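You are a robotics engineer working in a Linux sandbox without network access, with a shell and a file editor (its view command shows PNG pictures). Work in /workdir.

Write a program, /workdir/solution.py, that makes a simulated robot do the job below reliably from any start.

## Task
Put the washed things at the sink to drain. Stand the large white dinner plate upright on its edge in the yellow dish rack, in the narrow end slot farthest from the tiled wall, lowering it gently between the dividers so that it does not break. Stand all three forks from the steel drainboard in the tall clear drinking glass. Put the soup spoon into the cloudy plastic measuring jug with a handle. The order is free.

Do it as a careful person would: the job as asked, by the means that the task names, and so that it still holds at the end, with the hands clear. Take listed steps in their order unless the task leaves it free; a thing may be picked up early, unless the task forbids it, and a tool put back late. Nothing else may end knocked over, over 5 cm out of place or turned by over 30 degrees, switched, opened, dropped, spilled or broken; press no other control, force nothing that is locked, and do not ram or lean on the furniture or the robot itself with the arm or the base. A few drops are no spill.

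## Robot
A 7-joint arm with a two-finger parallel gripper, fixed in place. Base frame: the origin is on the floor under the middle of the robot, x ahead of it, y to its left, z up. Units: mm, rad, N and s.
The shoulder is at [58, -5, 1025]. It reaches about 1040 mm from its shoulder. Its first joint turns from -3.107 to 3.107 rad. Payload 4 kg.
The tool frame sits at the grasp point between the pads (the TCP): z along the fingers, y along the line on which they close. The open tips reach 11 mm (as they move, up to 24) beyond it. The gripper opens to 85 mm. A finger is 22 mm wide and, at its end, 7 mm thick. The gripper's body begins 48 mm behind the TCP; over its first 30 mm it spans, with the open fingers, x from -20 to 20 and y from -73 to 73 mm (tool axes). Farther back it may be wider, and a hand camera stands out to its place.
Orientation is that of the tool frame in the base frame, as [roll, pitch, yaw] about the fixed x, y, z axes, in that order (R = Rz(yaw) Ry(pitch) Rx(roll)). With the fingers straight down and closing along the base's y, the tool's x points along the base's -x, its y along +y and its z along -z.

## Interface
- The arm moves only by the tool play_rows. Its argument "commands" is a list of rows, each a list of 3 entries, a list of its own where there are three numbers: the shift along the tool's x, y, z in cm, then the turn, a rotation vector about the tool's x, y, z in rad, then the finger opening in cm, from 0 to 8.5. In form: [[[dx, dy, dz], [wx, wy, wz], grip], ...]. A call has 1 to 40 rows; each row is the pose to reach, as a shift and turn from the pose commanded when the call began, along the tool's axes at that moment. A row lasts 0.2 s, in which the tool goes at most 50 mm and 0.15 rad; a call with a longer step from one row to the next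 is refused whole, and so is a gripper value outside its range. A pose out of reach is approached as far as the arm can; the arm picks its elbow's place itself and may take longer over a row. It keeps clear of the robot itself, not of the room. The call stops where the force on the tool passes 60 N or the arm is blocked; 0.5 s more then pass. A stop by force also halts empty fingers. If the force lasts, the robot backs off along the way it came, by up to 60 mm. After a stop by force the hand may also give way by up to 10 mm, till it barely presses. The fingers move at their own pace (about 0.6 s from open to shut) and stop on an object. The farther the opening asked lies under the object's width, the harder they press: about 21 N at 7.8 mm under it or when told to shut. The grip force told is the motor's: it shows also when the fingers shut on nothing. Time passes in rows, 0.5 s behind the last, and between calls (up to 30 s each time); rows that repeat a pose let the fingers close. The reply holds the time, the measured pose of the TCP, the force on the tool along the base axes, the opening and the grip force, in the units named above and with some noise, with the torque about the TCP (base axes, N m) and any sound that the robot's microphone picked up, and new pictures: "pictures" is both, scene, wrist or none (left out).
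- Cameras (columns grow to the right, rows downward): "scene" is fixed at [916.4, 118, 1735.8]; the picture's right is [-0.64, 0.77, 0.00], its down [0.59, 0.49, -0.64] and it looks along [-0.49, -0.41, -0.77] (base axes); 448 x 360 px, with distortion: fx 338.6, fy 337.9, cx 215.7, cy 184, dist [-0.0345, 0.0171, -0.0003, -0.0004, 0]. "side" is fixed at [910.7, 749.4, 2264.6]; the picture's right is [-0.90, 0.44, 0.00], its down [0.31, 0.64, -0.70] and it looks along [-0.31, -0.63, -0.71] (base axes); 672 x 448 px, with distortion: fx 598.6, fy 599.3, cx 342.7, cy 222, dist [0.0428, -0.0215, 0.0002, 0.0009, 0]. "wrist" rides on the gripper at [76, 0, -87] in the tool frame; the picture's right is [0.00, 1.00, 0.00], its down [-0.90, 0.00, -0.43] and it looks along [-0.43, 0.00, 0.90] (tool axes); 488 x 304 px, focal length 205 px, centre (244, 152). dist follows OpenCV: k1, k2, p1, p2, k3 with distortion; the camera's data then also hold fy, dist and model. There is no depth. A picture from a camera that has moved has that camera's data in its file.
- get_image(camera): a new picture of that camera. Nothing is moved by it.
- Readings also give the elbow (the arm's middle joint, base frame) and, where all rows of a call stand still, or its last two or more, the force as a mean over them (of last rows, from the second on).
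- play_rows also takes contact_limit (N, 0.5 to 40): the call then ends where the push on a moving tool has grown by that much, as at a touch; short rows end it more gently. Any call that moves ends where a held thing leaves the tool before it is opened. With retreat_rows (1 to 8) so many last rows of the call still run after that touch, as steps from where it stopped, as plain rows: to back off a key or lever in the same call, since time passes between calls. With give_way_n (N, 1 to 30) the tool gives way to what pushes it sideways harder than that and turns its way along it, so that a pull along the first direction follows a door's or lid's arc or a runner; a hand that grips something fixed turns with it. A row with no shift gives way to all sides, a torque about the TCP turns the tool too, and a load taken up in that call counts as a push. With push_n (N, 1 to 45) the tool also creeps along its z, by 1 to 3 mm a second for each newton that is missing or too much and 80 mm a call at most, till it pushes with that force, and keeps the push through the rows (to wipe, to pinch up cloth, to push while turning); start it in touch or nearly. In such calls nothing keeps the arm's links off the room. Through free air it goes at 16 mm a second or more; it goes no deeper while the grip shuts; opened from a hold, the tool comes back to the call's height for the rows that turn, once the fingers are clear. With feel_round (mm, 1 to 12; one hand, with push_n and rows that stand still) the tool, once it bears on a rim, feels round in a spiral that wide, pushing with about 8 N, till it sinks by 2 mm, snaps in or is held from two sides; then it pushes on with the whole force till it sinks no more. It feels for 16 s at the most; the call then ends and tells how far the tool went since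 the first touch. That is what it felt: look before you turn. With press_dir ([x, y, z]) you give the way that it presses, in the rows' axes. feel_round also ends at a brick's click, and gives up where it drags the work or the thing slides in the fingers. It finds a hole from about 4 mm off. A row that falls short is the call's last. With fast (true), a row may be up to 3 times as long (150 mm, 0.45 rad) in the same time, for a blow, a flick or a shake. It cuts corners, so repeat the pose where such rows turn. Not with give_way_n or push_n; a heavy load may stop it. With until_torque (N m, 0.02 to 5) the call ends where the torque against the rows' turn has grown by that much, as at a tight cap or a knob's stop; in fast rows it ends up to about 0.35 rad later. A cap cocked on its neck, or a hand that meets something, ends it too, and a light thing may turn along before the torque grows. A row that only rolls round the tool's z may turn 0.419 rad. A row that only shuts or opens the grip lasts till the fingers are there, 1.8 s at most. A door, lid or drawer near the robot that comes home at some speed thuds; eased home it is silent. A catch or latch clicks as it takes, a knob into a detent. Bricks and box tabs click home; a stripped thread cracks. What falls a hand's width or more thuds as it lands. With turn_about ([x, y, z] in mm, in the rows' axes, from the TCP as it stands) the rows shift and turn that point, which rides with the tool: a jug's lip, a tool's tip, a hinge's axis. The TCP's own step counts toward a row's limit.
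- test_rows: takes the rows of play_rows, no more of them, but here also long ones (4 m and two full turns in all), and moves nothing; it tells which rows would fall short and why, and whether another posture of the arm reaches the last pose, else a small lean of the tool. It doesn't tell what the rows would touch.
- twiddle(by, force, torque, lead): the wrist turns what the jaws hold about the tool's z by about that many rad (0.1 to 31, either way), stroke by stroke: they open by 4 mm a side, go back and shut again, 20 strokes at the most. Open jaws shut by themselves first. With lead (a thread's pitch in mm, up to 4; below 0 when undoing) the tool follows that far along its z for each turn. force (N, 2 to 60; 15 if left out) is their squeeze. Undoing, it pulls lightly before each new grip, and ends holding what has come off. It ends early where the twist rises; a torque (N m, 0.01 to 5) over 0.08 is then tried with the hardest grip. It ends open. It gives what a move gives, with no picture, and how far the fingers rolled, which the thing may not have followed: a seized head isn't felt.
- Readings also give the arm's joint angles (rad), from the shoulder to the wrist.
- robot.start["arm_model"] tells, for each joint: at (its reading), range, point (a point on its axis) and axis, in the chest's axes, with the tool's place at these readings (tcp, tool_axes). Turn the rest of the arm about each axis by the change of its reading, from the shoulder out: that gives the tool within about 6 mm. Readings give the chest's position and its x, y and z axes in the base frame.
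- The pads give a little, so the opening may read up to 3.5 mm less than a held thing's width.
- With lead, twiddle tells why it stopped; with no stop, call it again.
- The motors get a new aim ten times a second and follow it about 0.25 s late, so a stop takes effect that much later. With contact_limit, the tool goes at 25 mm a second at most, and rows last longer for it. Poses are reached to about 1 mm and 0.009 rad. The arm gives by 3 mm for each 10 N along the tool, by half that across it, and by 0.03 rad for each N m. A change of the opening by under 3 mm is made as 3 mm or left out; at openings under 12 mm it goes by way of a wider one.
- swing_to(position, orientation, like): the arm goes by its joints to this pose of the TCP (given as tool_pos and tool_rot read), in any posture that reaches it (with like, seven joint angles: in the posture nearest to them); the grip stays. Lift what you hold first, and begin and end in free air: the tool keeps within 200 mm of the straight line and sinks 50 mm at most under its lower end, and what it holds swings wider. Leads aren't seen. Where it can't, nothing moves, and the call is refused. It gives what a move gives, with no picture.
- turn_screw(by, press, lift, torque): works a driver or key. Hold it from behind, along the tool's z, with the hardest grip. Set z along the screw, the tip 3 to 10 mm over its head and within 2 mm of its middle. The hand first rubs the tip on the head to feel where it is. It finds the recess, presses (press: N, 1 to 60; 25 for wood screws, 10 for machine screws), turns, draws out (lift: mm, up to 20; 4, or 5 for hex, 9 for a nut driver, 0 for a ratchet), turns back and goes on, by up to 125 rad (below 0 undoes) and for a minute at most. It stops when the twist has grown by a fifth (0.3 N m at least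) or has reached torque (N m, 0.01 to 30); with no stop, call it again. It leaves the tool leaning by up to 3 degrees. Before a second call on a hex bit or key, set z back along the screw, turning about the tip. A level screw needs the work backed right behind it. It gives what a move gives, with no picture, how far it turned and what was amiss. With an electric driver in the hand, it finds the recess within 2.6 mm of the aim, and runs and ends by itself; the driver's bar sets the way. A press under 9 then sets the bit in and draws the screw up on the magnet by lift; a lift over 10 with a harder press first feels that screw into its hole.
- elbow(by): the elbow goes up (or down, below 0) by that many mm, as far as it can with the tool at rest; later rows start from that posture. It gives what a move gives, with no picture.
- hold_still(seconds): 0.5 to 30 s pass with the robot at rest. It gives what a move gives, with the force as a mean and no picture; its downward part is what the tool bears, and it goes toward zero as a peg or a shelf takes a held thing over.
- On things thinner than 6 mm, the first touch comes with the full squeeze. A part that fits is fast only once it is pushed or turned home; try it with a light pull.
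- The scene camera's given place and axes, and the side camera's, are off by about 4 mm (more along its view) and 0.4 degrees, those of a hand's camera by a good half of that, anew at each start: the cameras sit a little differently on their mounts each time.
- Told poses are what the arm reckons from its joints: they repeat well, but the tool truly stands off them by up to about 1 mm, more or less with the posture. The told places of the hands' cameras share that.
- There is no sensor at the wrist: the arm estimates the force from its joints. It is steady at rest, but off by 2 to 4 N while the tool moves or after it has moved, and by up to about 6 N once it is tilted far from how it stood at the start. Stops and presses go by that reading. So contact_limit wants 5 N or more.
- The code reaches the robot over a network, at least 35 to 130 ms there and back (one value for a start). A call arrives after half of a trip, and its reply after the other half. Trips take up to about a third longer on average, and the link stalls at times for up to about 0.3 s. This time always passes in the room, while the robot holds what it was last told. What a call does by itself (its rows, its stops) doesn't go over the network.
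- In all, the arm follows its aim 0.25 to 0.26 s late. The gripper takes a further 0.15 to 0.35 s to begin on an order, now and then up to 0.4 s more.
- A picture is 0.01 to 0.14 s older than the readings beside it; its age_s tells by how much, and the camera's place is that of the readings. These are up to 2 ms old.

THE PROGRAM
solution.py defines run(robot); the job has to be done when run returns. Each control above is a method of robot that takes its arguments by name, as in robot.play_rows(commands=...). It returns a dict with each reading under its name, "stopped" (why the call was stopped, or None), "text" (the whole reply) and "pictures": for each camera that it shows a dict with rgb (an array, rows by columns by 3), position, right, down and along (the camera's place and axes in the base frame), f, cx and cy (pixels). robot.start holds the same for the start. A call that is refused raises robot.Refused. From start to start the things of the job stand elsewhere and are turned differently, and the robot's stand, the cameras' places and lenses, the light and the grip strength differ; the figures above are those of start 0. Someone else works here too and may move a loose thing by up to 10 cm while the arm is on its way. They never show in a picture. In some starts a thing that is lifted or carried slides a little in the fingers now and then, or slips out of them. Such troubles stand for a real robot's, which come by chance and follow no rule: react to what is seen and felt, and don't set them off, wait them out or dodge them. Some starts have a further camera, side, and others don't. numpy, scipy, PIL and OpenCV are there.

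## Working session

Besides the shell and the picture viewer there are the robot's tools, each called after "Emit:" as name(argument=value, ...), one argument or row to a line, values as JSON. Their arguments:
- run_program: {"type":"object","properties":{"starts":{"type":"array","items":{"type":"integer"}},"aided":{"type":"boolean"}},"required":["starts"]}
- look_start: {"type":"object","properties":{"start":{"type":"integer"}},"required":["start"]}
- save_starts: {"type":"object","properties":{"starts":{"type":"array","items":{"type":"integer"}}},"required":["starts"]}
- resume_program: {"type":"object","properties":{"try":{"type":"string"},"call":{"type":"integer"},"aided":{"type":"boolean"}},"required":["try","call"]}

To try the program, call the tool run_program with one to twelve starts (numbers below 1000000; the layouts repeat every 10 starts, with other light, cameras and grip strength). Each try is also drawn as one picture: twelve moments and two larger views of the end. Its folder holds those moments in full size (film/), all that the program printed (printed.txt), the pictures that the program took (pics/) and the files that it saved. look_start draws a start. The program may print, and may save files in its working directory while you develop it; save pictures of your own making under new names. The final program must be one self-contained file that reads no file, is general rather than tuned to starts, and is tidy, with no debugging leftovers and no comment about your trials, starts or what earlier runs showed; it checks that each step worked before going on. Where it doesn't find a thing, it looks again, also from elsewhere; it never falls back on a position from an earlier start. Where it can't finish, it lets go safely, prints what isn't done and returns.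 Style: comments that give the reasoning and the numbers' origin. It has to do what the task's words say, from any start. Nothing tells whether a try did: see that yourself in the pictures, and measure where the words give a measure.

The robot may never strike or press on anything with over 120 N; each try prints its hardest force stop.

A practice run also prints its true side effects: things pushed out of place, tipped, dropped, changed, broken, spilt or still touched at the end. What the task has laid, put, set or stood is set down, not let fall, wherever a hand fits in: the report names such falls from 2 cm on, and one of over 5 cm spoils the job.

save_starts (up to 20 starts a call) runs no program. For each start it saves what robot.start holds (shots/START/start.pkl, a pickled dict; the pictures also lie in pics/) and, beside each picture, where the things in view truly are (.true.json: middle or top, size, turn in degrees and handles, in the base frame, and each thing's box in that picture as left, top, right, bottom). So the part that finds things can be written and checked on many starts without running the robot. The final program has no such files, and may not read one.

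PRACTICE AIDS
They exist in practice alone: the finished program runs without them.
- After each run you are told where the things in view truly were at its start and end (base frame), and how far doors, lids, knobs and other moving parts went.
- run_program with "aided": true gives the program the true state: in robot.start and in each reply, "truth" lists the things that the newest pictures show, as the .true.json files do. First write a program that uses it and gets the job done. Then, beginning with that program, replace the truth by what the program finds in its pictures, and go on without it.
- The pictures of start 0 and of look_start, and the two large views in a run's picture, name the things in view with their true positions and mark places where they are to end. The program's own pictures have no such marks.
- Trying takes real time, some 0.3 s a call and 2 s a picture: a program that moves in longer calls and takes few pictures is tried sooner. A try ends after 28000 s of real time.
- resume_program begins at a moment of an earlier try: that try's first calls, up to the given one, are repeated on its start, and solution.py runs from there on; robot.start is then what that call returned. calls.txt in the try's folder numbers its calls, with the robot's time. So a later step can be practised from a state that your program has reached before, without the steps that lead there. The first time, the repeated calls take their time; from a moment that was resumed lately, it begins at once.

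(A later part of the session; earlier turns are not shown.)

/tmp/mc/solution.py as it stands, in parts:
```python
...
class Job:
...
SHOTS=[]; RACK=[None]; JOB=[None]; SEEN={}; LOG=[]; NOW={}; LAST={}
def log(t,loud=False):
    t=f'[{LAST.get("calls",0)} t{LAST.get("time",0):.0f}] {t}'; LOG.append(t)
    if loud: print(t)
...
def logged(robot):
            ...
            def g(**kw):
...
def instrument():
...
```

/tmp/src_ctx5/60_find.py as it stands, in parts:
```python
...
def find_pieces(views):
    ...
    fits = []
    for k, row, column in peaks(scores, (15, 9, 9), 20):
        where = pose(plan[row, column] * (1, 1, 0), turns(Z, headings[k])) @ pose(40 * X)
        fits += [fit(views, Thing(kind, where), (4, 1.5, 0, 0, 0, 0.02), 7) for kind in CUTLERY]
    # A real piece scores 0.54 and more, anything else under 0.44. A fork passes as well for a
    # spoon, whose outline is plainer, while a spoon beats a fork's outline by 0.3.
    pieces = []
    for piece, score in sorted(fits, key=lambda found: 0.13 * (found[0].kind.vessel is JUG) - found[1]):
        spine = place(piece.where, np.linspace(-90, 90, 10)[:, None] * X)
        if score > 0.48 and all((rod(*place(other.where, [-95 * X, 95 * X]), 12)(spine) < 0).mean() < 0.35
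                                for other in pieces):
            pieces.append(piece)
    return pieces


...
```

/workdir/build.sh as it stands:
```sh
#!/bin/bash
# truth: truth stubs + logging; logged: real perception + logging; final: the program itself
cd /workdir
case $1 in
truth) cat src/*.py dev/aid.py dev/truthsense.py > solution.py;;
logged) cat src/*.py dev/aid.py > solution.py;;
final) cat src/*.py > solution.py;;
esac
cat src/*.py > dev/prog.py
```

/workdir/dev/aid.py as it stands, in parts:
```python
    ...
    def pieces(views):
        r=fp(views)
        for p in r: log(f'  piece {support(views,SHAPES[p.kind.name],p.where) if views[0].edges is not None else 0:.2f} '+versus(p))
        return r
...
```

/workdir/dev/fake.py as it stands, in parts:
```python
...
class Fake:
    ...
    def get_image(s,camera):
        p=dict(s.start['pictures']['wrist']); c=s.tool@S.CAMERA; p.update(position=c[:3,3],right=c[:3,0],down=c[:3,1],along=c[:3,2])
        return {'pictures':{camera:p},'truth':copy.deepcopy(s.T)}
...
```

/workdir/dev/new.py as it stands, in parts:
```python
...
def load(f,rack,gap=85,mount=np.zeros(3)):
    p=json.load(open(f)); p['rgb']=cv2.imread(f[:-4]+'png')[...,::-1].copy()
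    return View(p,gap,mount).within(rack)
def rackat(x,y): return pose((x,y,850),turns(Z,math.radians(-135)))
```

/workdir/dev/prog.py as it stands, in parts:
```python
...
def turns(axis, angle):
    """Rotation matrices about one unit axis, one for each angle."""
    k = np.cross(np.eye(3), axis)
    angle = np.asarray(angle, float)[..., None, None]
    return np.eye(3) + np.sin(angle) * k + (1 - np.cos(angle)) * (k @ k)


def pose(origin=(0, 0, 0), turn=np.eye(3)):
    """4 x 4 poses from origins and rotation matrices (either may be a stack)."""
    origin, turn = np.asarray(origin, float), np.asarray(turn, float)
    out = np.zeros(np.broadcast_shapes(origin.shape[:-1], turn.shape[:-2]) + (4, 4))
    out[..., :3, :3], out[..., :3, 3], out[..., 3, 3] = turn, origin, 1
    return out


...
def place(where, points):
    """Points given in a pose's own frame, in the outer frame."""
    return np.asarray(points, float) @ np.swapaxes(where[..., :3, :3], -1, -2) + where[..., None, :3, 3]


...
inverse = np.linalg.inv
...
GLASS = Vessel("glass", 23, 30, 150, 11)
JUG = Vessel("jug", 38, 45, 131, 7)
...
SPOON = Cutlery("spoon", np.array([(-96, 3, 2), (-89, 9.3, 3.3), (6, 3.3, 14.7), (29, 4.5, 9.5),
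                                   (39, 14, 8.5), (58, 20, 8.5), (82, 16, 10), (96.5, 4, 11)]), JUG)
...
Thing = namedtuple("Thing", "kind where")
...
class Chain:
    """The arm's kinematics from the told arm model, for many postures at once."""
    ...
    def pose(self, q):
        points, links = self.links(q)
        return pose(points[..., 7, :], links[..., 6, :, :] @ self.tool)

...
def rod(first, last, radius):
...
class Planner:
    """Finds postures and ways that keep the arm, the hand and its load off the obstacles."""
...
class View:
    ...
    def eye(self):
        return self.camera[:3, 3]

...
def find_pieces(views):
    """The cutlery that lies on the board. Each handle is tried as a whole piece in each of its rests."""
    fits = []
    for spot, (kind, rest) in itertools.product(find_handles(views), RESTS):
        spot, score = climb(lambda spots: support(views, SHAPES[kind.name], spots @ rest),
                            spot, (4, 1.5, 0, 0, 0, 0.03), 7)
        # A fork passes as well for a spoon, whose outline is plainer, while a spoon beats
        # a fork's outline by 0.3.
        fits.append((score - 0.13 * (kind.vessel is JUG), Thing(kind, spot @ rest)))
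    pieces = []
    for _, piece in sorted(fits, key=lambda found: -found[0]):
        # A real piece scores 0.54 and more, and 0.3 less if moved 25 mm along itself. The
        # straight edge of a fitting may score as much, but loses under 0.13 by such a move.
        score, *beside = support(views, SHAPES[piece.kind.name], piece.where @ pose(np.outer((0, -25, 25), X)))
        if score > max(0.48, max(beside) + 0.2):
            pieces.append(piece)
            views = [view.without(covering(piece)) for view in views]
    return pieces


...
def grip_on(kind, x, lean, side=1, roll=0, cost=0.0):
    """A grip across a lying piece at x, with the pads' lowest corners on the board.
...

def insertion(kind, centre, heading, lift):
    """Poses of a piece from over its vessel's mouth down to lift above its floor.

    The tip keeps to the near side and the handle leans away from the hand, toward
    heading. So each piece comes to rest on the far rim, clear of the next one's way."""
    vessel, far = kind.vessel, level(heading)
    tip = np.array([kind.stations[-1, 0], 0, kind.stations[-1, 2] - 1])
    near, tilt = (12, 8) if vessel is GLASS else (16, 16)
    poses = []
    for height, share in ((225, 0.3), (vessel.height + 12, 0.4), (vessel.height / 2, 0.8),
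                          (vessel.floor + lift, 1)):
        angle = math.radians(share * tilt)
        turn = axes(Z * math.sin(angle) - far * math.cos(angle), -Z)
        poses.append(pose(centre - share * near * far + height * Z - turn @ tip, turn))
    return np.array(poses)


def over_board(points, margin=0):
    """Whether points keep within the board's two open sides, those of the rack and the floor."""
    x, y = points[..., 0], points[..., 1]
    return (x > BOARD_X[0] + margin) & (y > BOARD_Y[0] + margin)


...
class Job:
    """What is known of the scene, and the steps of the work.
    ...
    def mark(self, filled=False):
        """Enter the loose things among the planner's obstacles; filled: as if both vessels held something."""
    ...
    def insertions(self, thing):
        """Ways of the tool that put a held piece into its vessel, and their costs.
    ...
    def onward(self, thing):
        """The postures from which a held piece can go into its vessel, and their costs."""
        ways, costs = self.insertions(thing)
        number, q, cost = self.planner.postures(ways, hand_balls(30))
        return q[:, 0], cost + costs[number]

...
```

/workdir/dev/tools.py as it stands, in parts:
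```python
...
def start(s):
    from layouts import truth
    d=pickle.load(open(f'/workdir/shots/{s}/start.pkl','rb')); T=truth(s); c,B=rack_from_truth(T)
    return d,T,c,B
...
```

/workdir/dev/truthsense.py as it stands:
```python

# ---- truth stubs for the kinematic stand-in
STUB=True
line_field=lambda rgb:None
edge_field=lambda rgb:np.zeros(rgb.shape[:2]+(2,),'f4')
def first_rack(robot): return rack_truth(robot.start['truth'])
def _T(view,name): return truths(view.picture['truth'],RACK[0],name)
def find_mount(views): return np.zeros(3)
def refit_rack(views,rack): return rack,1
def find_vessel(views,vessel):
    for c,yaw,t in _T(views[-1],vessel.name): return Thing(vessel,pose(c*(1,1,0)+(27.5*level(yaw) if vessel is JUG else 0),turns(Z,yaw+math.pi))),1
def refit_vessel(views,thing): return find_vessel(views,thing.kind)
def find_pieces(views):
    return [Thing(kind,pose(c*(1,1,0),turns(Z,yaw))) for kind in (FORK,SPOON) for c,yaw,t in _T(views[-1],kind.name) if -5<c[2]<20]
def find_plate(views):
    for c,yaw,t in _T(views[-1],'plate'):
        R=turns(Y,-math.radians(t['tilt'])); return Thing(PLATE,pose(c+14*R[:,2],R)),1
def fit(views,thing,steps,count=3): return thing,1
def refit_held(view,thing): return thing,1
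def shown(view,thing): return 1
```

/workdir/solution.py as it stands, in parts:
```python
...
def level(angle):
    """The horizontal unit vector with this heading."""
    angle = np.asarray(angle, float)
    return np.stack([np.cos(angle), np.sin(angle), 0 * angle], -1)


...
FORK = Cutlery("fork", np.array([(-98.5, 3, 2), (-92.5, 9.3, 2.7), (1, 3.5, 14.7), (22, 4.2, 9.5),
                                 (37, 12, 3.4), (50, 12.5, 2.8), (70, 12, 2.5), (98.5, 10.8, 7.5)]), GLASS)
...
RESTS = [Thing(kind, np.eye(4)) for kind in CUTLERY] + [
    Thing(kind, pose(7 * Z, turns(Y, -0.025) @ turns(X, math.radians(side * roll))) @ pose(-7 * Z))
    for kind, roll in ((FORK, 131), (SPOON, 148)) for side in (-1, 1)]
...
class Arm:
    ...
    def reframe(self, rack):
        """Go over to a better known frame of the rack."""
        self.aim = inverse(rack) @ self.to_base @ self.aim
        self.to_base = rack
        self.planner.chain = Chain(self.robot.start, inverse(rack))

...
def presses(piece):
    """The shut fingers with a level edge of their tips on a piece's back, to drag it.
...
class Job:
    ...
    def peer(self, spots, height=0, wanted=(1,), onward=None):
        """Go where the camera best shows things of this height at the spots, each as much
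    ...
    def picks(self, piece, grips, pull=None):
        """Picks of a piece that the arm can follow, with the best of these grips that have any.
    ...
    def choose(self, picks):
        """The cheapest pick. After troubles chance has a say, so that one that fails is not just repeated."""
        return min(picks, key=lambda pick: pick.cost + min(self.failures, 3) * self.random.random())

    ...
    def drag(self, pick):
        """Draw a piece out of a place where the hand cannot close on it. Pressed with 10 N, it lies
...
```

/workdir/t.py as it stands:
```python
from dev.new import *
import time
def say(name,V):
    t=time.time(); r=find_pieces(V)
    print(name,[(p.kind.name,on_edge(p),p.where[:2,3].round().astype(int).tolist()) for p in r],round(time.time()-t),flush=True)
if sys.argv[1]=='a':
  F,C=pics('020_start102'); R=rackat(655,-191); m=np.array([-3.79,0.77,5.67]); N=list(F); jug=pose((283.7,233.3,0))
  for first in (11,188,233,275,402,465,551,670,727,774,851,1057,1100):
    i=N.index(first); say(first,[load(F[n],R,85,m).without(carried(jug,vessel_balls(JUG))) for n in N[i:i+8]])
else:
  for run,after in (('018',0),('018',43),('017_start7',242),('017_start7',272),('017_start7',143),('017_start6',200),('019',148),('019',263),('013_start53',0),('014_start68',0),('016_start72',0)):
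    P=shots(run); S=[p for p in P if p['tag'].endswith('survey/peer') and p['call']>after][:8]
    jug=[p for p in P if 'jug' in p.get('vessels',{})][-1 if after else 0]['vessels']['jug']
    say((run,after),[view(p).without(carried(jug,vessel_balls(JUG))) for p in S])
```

View /workdir/viz/a.png

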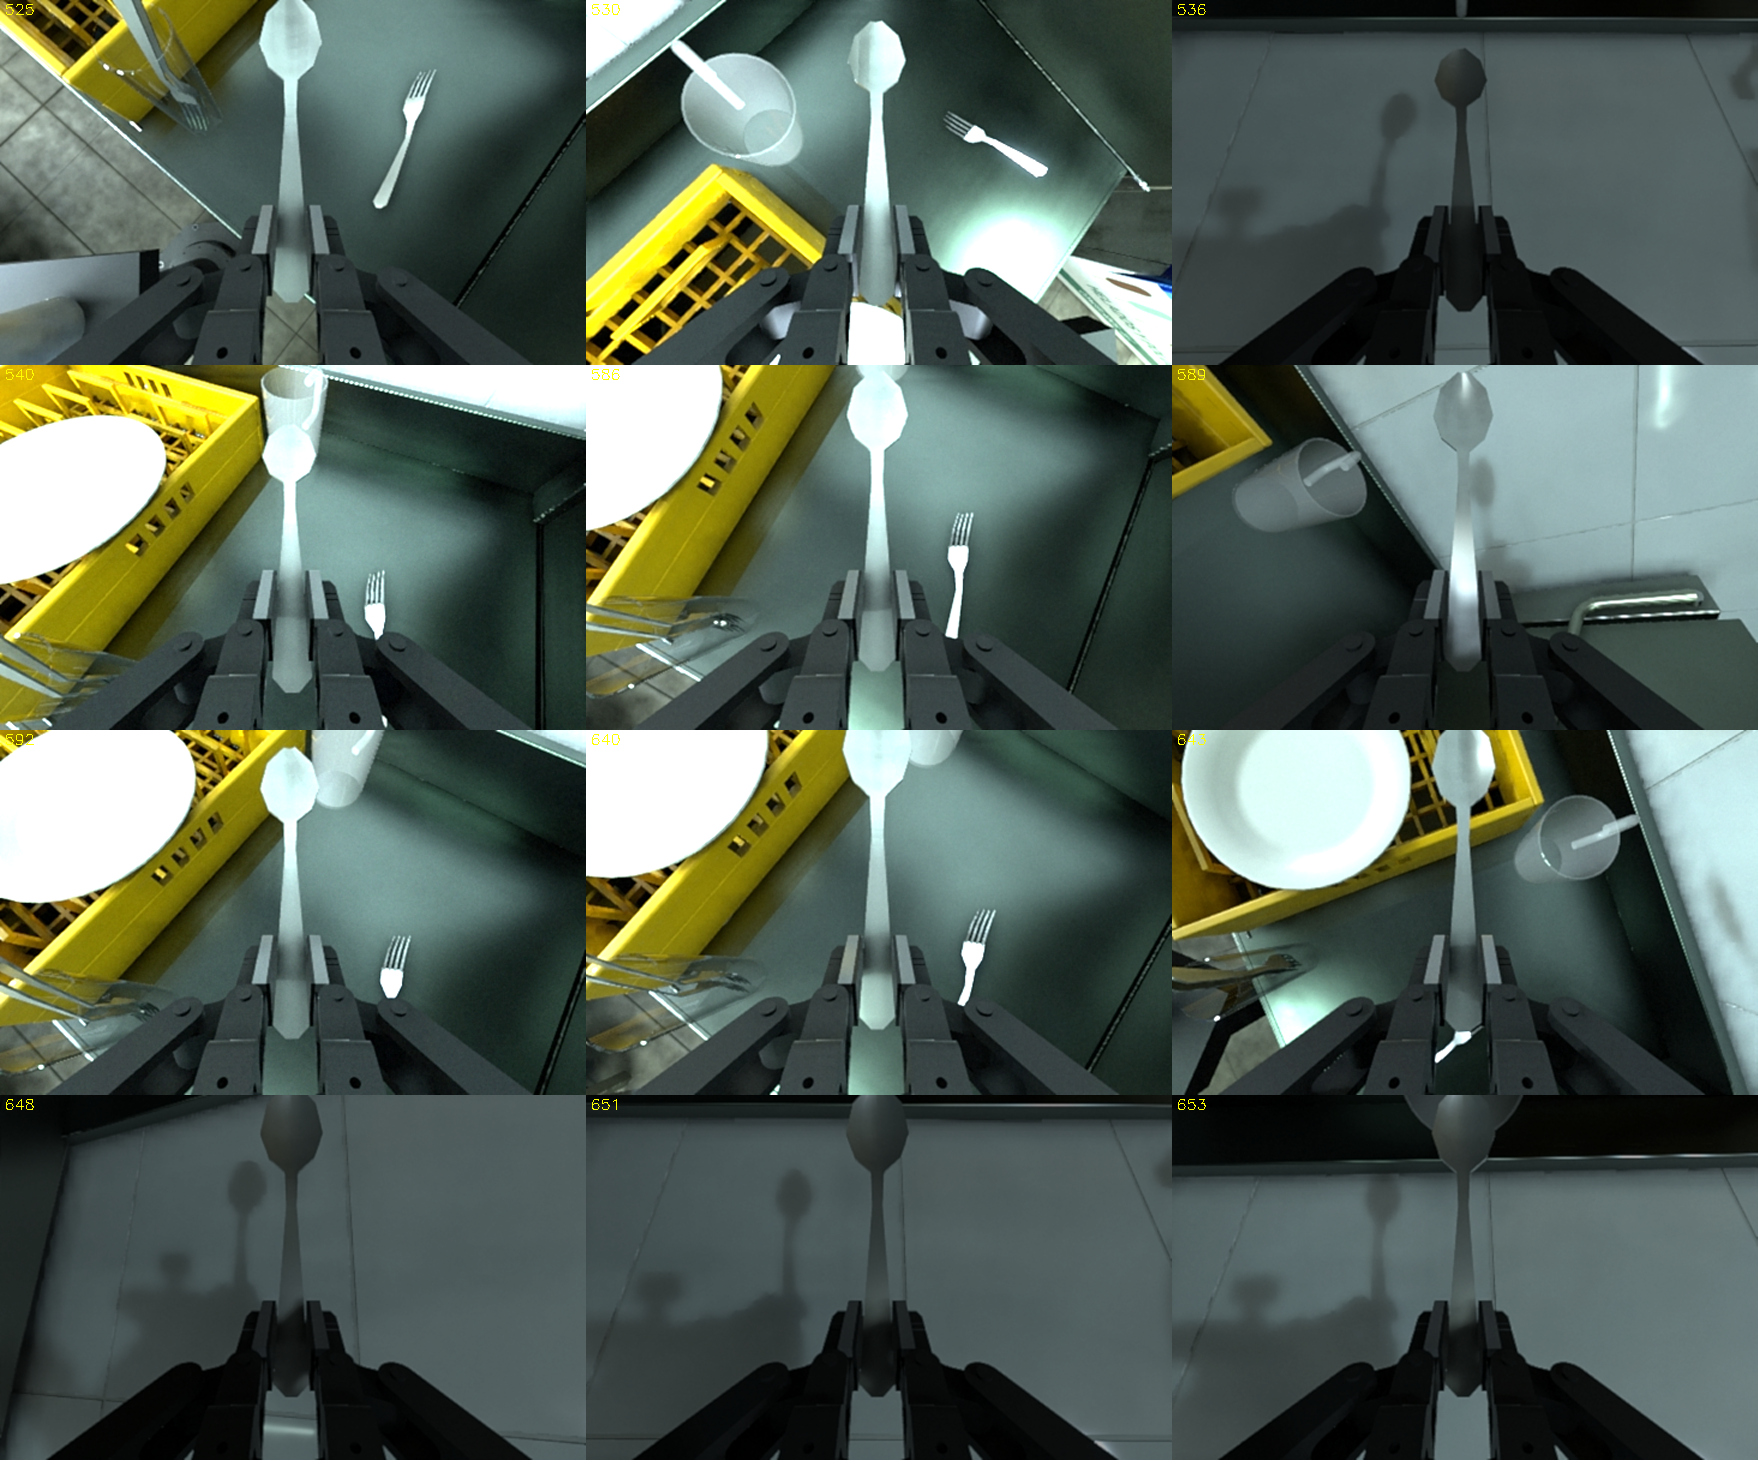

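```bash
cd /workdir && cat > t2.py <<'E'
from dev.sub import sub
sub('60_find.py','''        if score > max(0.48, max(beside) + 0.2):
            pieces.append(piece)
''','''        spine = place(piece.where, np.linspace(-90, 90, 10)[:, None] * X)
        shared = [(rod(*place(other.where, [-95 * X, 95 * X]), 16)(spine) < 0).mean() for other in pieces]
        if score > max(0.48, max(beside) + 0.2) and max(shared, default=0) < 0.65:
            pieces.append(piece)
''')
sub('60_find.py','''    """The cutlery that lies on the board. Each handle is tried as a whole piece in each of its rests."""
''','''    """The cutlery that lies on the board.

    Each handle is tried as a whole piece in each of its rests. Pieces may lie partly on
    one another, but each has to show an outline of its own."""
''')
E
python3 t2.py; ./build.sh final; sed -i "s/('017_start6',200),/('017_start6',100),/; s/for first in (11,188,233,275,402,465,551,670,727,774,851,1057,1100)/for first in (11,188,551,774,1057,1100)/" t.py
export OMP_NUM_THREADS=1; python3 t.py b > /tmp/b.txt 2>&1 &
python3 t.py a; cat > t2.py <<'E'
from dev.new import *
import prog
st=pickle.load(open('/workdir/shots/2/start.pkl','rb')); R=rackat(655,-191)
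job=Job.__new__(Job); job.planner=Planner(Chain(st,inverse(R))); job.rack=np.eye(4); job.plate=pose((109,-28,109)); job.pieces=[]; job.leaning={}
job.vessels={JUG:pose((283.7,233.3,0),turns(Z,math.radians(134+135+180))),GLASS:pose((294,-163,0))}; job.stowed={GLASS:2,JUG:0}; job.mark()
src=open('/workdir/dev/prog.py').read(); a=src.index('def insertion('); b=src.index('def over_board')
for near,tilt in ((16,16),(12,10),(8,4),(0,-4),(-12,-12),(18,22)):
    exec(src[a:b].replace('(16, 16)',f'({near}, {tilt})'),vars(prog))
    out=[]
    for lean in (21,28,35,42,49,56):
        th=Thing(SPOON,inverse(grip_on(SPOON,-60,lean).tool)); w,c=job.insertions(th); q,cost=job.onward(th); out.append(f'{lean}: {len(w)}/{len(q)}'+(f' {cost.min():.1f}' if len(q) else ''))
    print(near,tilt,out)
E
python3 t2.py; wait; cat /tmp/b.txt
```

```text
11 [('fork', 0, [467, -101]), ('spoon', 0, [475, -193]), ('fork', 0, [612, -96]), ('fork', 0, [420, 160])] 11
188 [('spoon', 0, [475, -193]), ('fork', 1, [508, -18])] 11
551 [('spoon', 0, [399, -6]), ('fork', 1, [506, -19])] 11
774 [('fork', 1, [503, -17])] 11
1057 [('fork', 1, [497, -17])] 11
1100 [('upturned fork', 0, [507, -16])] 10
16 16 ['21: 11/108 0.2', '28: 11/78 0.2', '35: 11/76 0.2', '42: 11/7 0.7', '49: 11/0', '56: 9/0']
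12 10 ['21: 11/103 0.2', '28: 11/80 0.2', '35: 11/76 0.2', '42: 11/42 0.4', '49: 11/0', '56: 11/0']
8 4 ['21: 11/93 0.2', '28: 11/101 0.2', '35: 11/77 0.2', '42: 11/42 0.3', '49: 11/0', '56: 11/0']
0 -4 ['21: 7/47 0.2', '28: 11/83 0.2', '35: 11/69 0.2', '42: 11/75 0.2', '49: 11/14 0.7', '56: 11/0']
-12 -12 ['21: 4/18 0.2', '28: 7/41 0.2', '35: 11/55 0.2', '42: 11/67 0.2', '49: 11/36 0.7', '56: 11/0']
18 22 ['21: 11/110 0.2', '28: 11/78 0.2', '35: 11/42 0.4', '42: 9/0', '49: 7/0', '56: 0/0']
('018', 0) [('fork', 0, [423, 18]), ('spoon', 0, [352, -227]), ('fork', -1, [478, -192])] 10
('018', 43) [('fork', 0, [422, 18]), ('spoon', 0, [352, -227]), ('fork', -1, [476, -192])] 11
('017_start7', 242) [('upturned fork', 0, [435, 9]), ('spoon', 0, [580, 15]), ('upturned fork', 0, [486, -46]), ('fork', 0, [539, 79])] 11
('017_start7', 272) [('spoon', 0, [579, 15]), ('upturned fork', 0, [434, 8]), ('upturned fork', 0, [485, -46]), ('fork', 0, [540, 81])] 11
('017_start7', 143) [('upturned fork', 0, [523, -113]), ('spoon', 0, [579, 14]), ('fork', 0, [539, 78]), ('upturned fork', 0, [434, 7])] 11
('017_start6', 100) [('upturned fork', 0, [375, 0]), ('spoon', 0, [613, 98]), ('upturned fork', 0, [479, -21]), ('upturned fork', 0, [570, -148])] 11
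('019', 148) [('spoon', 0, [354, -224]), ('upturned fork', 0, [452, -144])] 12
('019', 263) [] 15
('013_start53', 0) [('spoon', 0, [482, -216]), ('fork', 0, [389, -130]), ('fork', 0, [479, -64]), ('fork', 0, [594, 68])] 11
('014_start68', 0) [('fork', 0, [341, -21]), ('fork', 0, [431, -80]), ('spoon', 0, [474, -191]), ('fork', 0, [582, 146])] 11
('016_start72', 0) [('fork', 0, [466, -97]), ('fork', 0, [612, -92]), ('spoon', 0, [474, -190]), ('fork', 0, [417, 164])] 11
```

```bash
cd /workdir && cat > dev/res102.py <<'E'

# ---- resume of 020_start102 at call 150: two forks are in the glass, one stands on edge
def run(robot):
    np.set_printoptions(suppress=True,linewidth=200)
    old=pickle.load(open('/workdir/shots/2/start.pkl','rb')); r=robot.get_image(camera='scene')
    start={**old,**robot.start,'pictures':r['pictures'],'truth':r['truth']}
    instrument(); robot=logged(robot); type(robot).start=start; RACK[0]=pose((655,-191,850),turns(Z,math.radians(-135)))
    try:
        job=JOB[0]=Job(robot); job.stowed[GLASS]=2; job.leaning[GLASS]=math.radians(163+135+180); job.vessels[GLASS]=pose((294,-163,0)); job.mark(); resumed(job)
    except Exception: log(traceback.format_exc(),True)
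    finally:
        log(f'END pictures {len(SHOTS)}',True)
        pickle.dump([dict(p,rgb=None,png=cv2.imencode('.png',p['rgb'],[16,1])[1]) for p in SHOTS[:130]],open('shots.pkl','wb')); open('log.txt','w').write('\n'.join(LOG)+'\n')
def topple(job,x,turn):
    """one press at x, pulled toward turn (degrees from the head)"""
    arm=job.arm; arm.reframe(RACK[0]); arm.mount=np.array([-3.79,0.77,5.67]); job.plate=pose((109,-28,109)); job.vessels[JUG]=pose((283.7,233.3,0),turns(Z,math.radians(89)))
    piece=Thing(FORK,pose((513,-16,0),turns(Z,math.radians(112)))@RESTS[5].where); job.pieces=[piece,Thing(SPOON,pose((475,-193,0)))]; job.mark()
    grips=[g for g in presses(piece) if x is None or abs(place(g.tool,[24*Z])[0,0]-x)<15]
    pick=job.choose(job.picks(piece,grips,40*level(math.radians(112+turn))))._replace(onward=None)
    log(f'tool z {pick.way[7,:3,2].round(2)} x {pick.way[7,:3,0].round(2)}',True)
    job.drag(pick); job.peer(piece.where[:3,3]); print('\n'.join(l for l in LOG if 'fork' in l or 'STOP' in l))
E
cat > dev/mk102.sh <<'E'
cd /workdir; ./build.sh logged; cat dev/res102.py >> solution.py; echo "def resumed(job): $1" >> solution.py
E
bash dev/mk102.sh "topple(job,None,90)"
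```

```text
(no output)
```

Emit:
resume_program(
  try="020_start102",
  call=150,
  aided=true,
)

```text
start 102: the program ran to its end; ended at 415 s after 8 calls; force stops 0; side effects: none; picture: runs/021_start102/film.png
truly, at the start (base frame, mm): dinner plate middle [558.0, -248.0, 945.0], turned -135.0 degrees; dish rack's front slot top [545.0, -80.0, 861.0], turned -135.0 degrees; fork middle [472.0, -601.0, 857.0], turned -79.0 degrees; tall glass middle [332.0, -283.0, 925.0], turned 122.0 degrees; fork middle [254.0, -450.0, 857.0], turned 41.0 degrees; fork middle [154.0, -555.0, 857.0], turned -48.0 degrees; soup spoon middle [183.0, -390.0, 857.0], turned -135.0 degrees; measuring jug middle [638.0, -575.0, 915.0], turned 134.0 degrees
truly, at the end (base frame, mm): dinner plate middle [558.0, -248.0, 945.0], turned -135.0 degrees; dish rack's front slot top [545.0, -80.0, 861.0], turned -135.0 degrees; fork middle [344.0, -287.0, 955.0], turned 163.0 degrees; tall glass middle [332.0, -284.0, 925.0], turned 122.0 degrees; fork middle [336.0, -284.0, 955.0], turned 164.0 degrees; fork middle [278.0, -515.0, 857.0], turned -16.0 degrees; soup spoon middle [183.0, -390.0, 857.0], turned -135.0 degrees; measuring jug middle [638.0, -575.0, 915.0], turned 134.0 degrees
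truly, parts that move: spray gun lever turns from 0 (shut) to 11 (open) degrees: -0 at the start, -0 to -0 on the way, -0 at the end; dishwasher hood turns from 0 (shut) to 56 (open) degrees: -0 at the start, -0 to -0 on the way, -0 at the end; hood casing slides from 0 (shut) to 420 (open) mm: -0 at the start, -0 to -0 on the way, -0 at the end
[1 t390] tool z [-0.1   0.18 -0.98] x [-0.87 -0.5  -0.  ]
[7 t415] Traceback (most recent call last):
  File "solution.py", line 1962, in run
    job=JOB[0]=Job(robot); job.stowed[GLASS]=2; job.leaning[GLASS]=math.radians(163+135+180); job.vessels[GLASS]=pose((294,-163,0)); job.mark(); resumed(job)
                                                                                                                                                 ~~~~~~~^^^^^
  File "solution.py", line 1975, in resumed
    def resumed(job): topple(job,None,90)
                      ~~~~~~^^^^^^^^^^^^^
  File "solution.py", line 1974, in topple
    job.drag(pick); job.peer(piece.where[:3,3]); print('\n'.join(l for l in LOG if 'fork' in l or 'STOP' in l))
    ~~~~~~~~^^^^^^
  File "solution.py", line 1930, in wrapped
    try: return f(job,*a)
                ~^^^^^^^^
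  File "solution.py", line 1541, in drag
    tool = self.come_down(pick).where @ pick.grip.tool
           ~~~~~~~~~~~~~~^^^^^^
  File "solution.py", line 1517, in come_down
    return self.check_place(pick.piece, 14)
           ~~~~~~~~~~~~~~~~^^^^^^^^^^^^^^^^
  File "solution.py", line 1510, in check_place
    raise Trouble(f"the {piece.kind.name} is no longer where it was")
<run_path>.Trouble: the fork is no longer where it was

[7 t415] END pictures 2
```

```bash
cd /workdir && ls && cat dev/res102.py && cat dev/mk102.sh && grep -n "TRUE" runs/021_start102/log.txt | head -30; wc -l src/*.py
```

```text
build.sh
dev
layouts.py
mont.py
old
pics
runs
shots
solution.py
src
start0
t.py
t2.py
viz

# ---- resume of 020_start102 at call 150: two forks are in the glass, one stands on edge
def run(robot):
    np.set_printoptions(suppress=True,linewidth=200)
    old=pickle.load(open('/workdir/shots/2/start.pkl','rb')); r=robot.get_image(camera='scene')
    start={**old,**robot.start,'pictures':r['pictures'],'truth':r['truth']}
    instrument(); robot=logged(robot); type(robot).start=start; RACK[0]=pose((655,-191,850),turns(Z,math.radians(-135)))
    try:
        job=JOB[0]=Job(robot); job.stowed[GLASS]=2; job.leaning[GLASS]=math.radians(163+135+180); job.vessels[GLASS]=pose((294,-163,0)); job.mark(); resumed(job)
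    except Exception: log(traceback.format_exc(),True)
    finally:
        log(f'END pictures {len(SHOTS)}',True)
        pickle.dump([dict(p,rgb=None,png=cv2.imencode('.png',p['rgb'],[16,1])[1]) for p in SHOTS[:130]],open('shots.pkl','wb')); open('log.txt','w').write('\n'.join(LOG)+'\n')
def topple(job,x,turn):
    """one press at x, pulled toward turn (degrees from the head)"""
    arm=job.arm; arm.reframe(RACK[0]); arm.mount=np.array([-3.79,0.77,5.67]); job.plate=pose((109,-28,109)); job.vessels[JUG]=pose((283.7,233.3,0),turns(Z,math.radians(89)))
    piece=Thing(FORK,pose((513,-16,0),turns(Z,math.radians(112)))@RESTS[5].where); job.pieces=[piece,Thing(SPOON,pose((475,-193,0)))]; job.mark()
    grips=[g for g in presses(piece) if x is None or abs(place(g.tool,[24*Z])[0,0]-x)<15]
    pick=job.choose(job.picks(piece,grips,40*level(math.radians(112+turn))))._replace(onward=None)
    log(f'tool z {pick.way[7,:3,2].round(2)} x {pick.way[7,:3,0].round(2)}',True)
    job.drag(pick); job.peer(piece.where[:3,3]); print('\n'.join(l for l in LOG if 'fork' in l or 'STOP' in l))
cd /workdir; ./build.sh logged; cat dev/res102.py >> solution.py; echo "def resumed(job): $1" >> solution.py
3:[5 t408]      TRUE fork [ 288. -152.  105.] yaw -62 tilt 80 z [  7. 203.]
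4:[5 t408]      TRUE fork [496. -37.   7.] yaw 119 tilt 131 z [-10.  24.]
5:[5 t408]      TRUE spoon [ 474. -193.    7.] yaw 0 tilt 0 z [ 0. 15.]
6:[5 t408]      TRUE glass [ 294. -163.   75.] yaw -103 tilt 0 z [  0. 150.]
7:[5 t408]      TRUE jug [284. 260.  65.] yaw -91 tilt 0 z [  0. 130.]
8:[5 t408]      TRUE plate [109. -28.  95.] yaw 0 tilt 2 z [ 76. 114.]
   99 src/00_head.py
  103 src/10_sizes.py
  245 src/20_plan.py
  112 src/30_arm.py
  138 src/40_view.py
  132 src/50_fit.py
  183 src/60_find.py
  151 src/70_ways.py
  674 src/80_job.py
 1837 total
```

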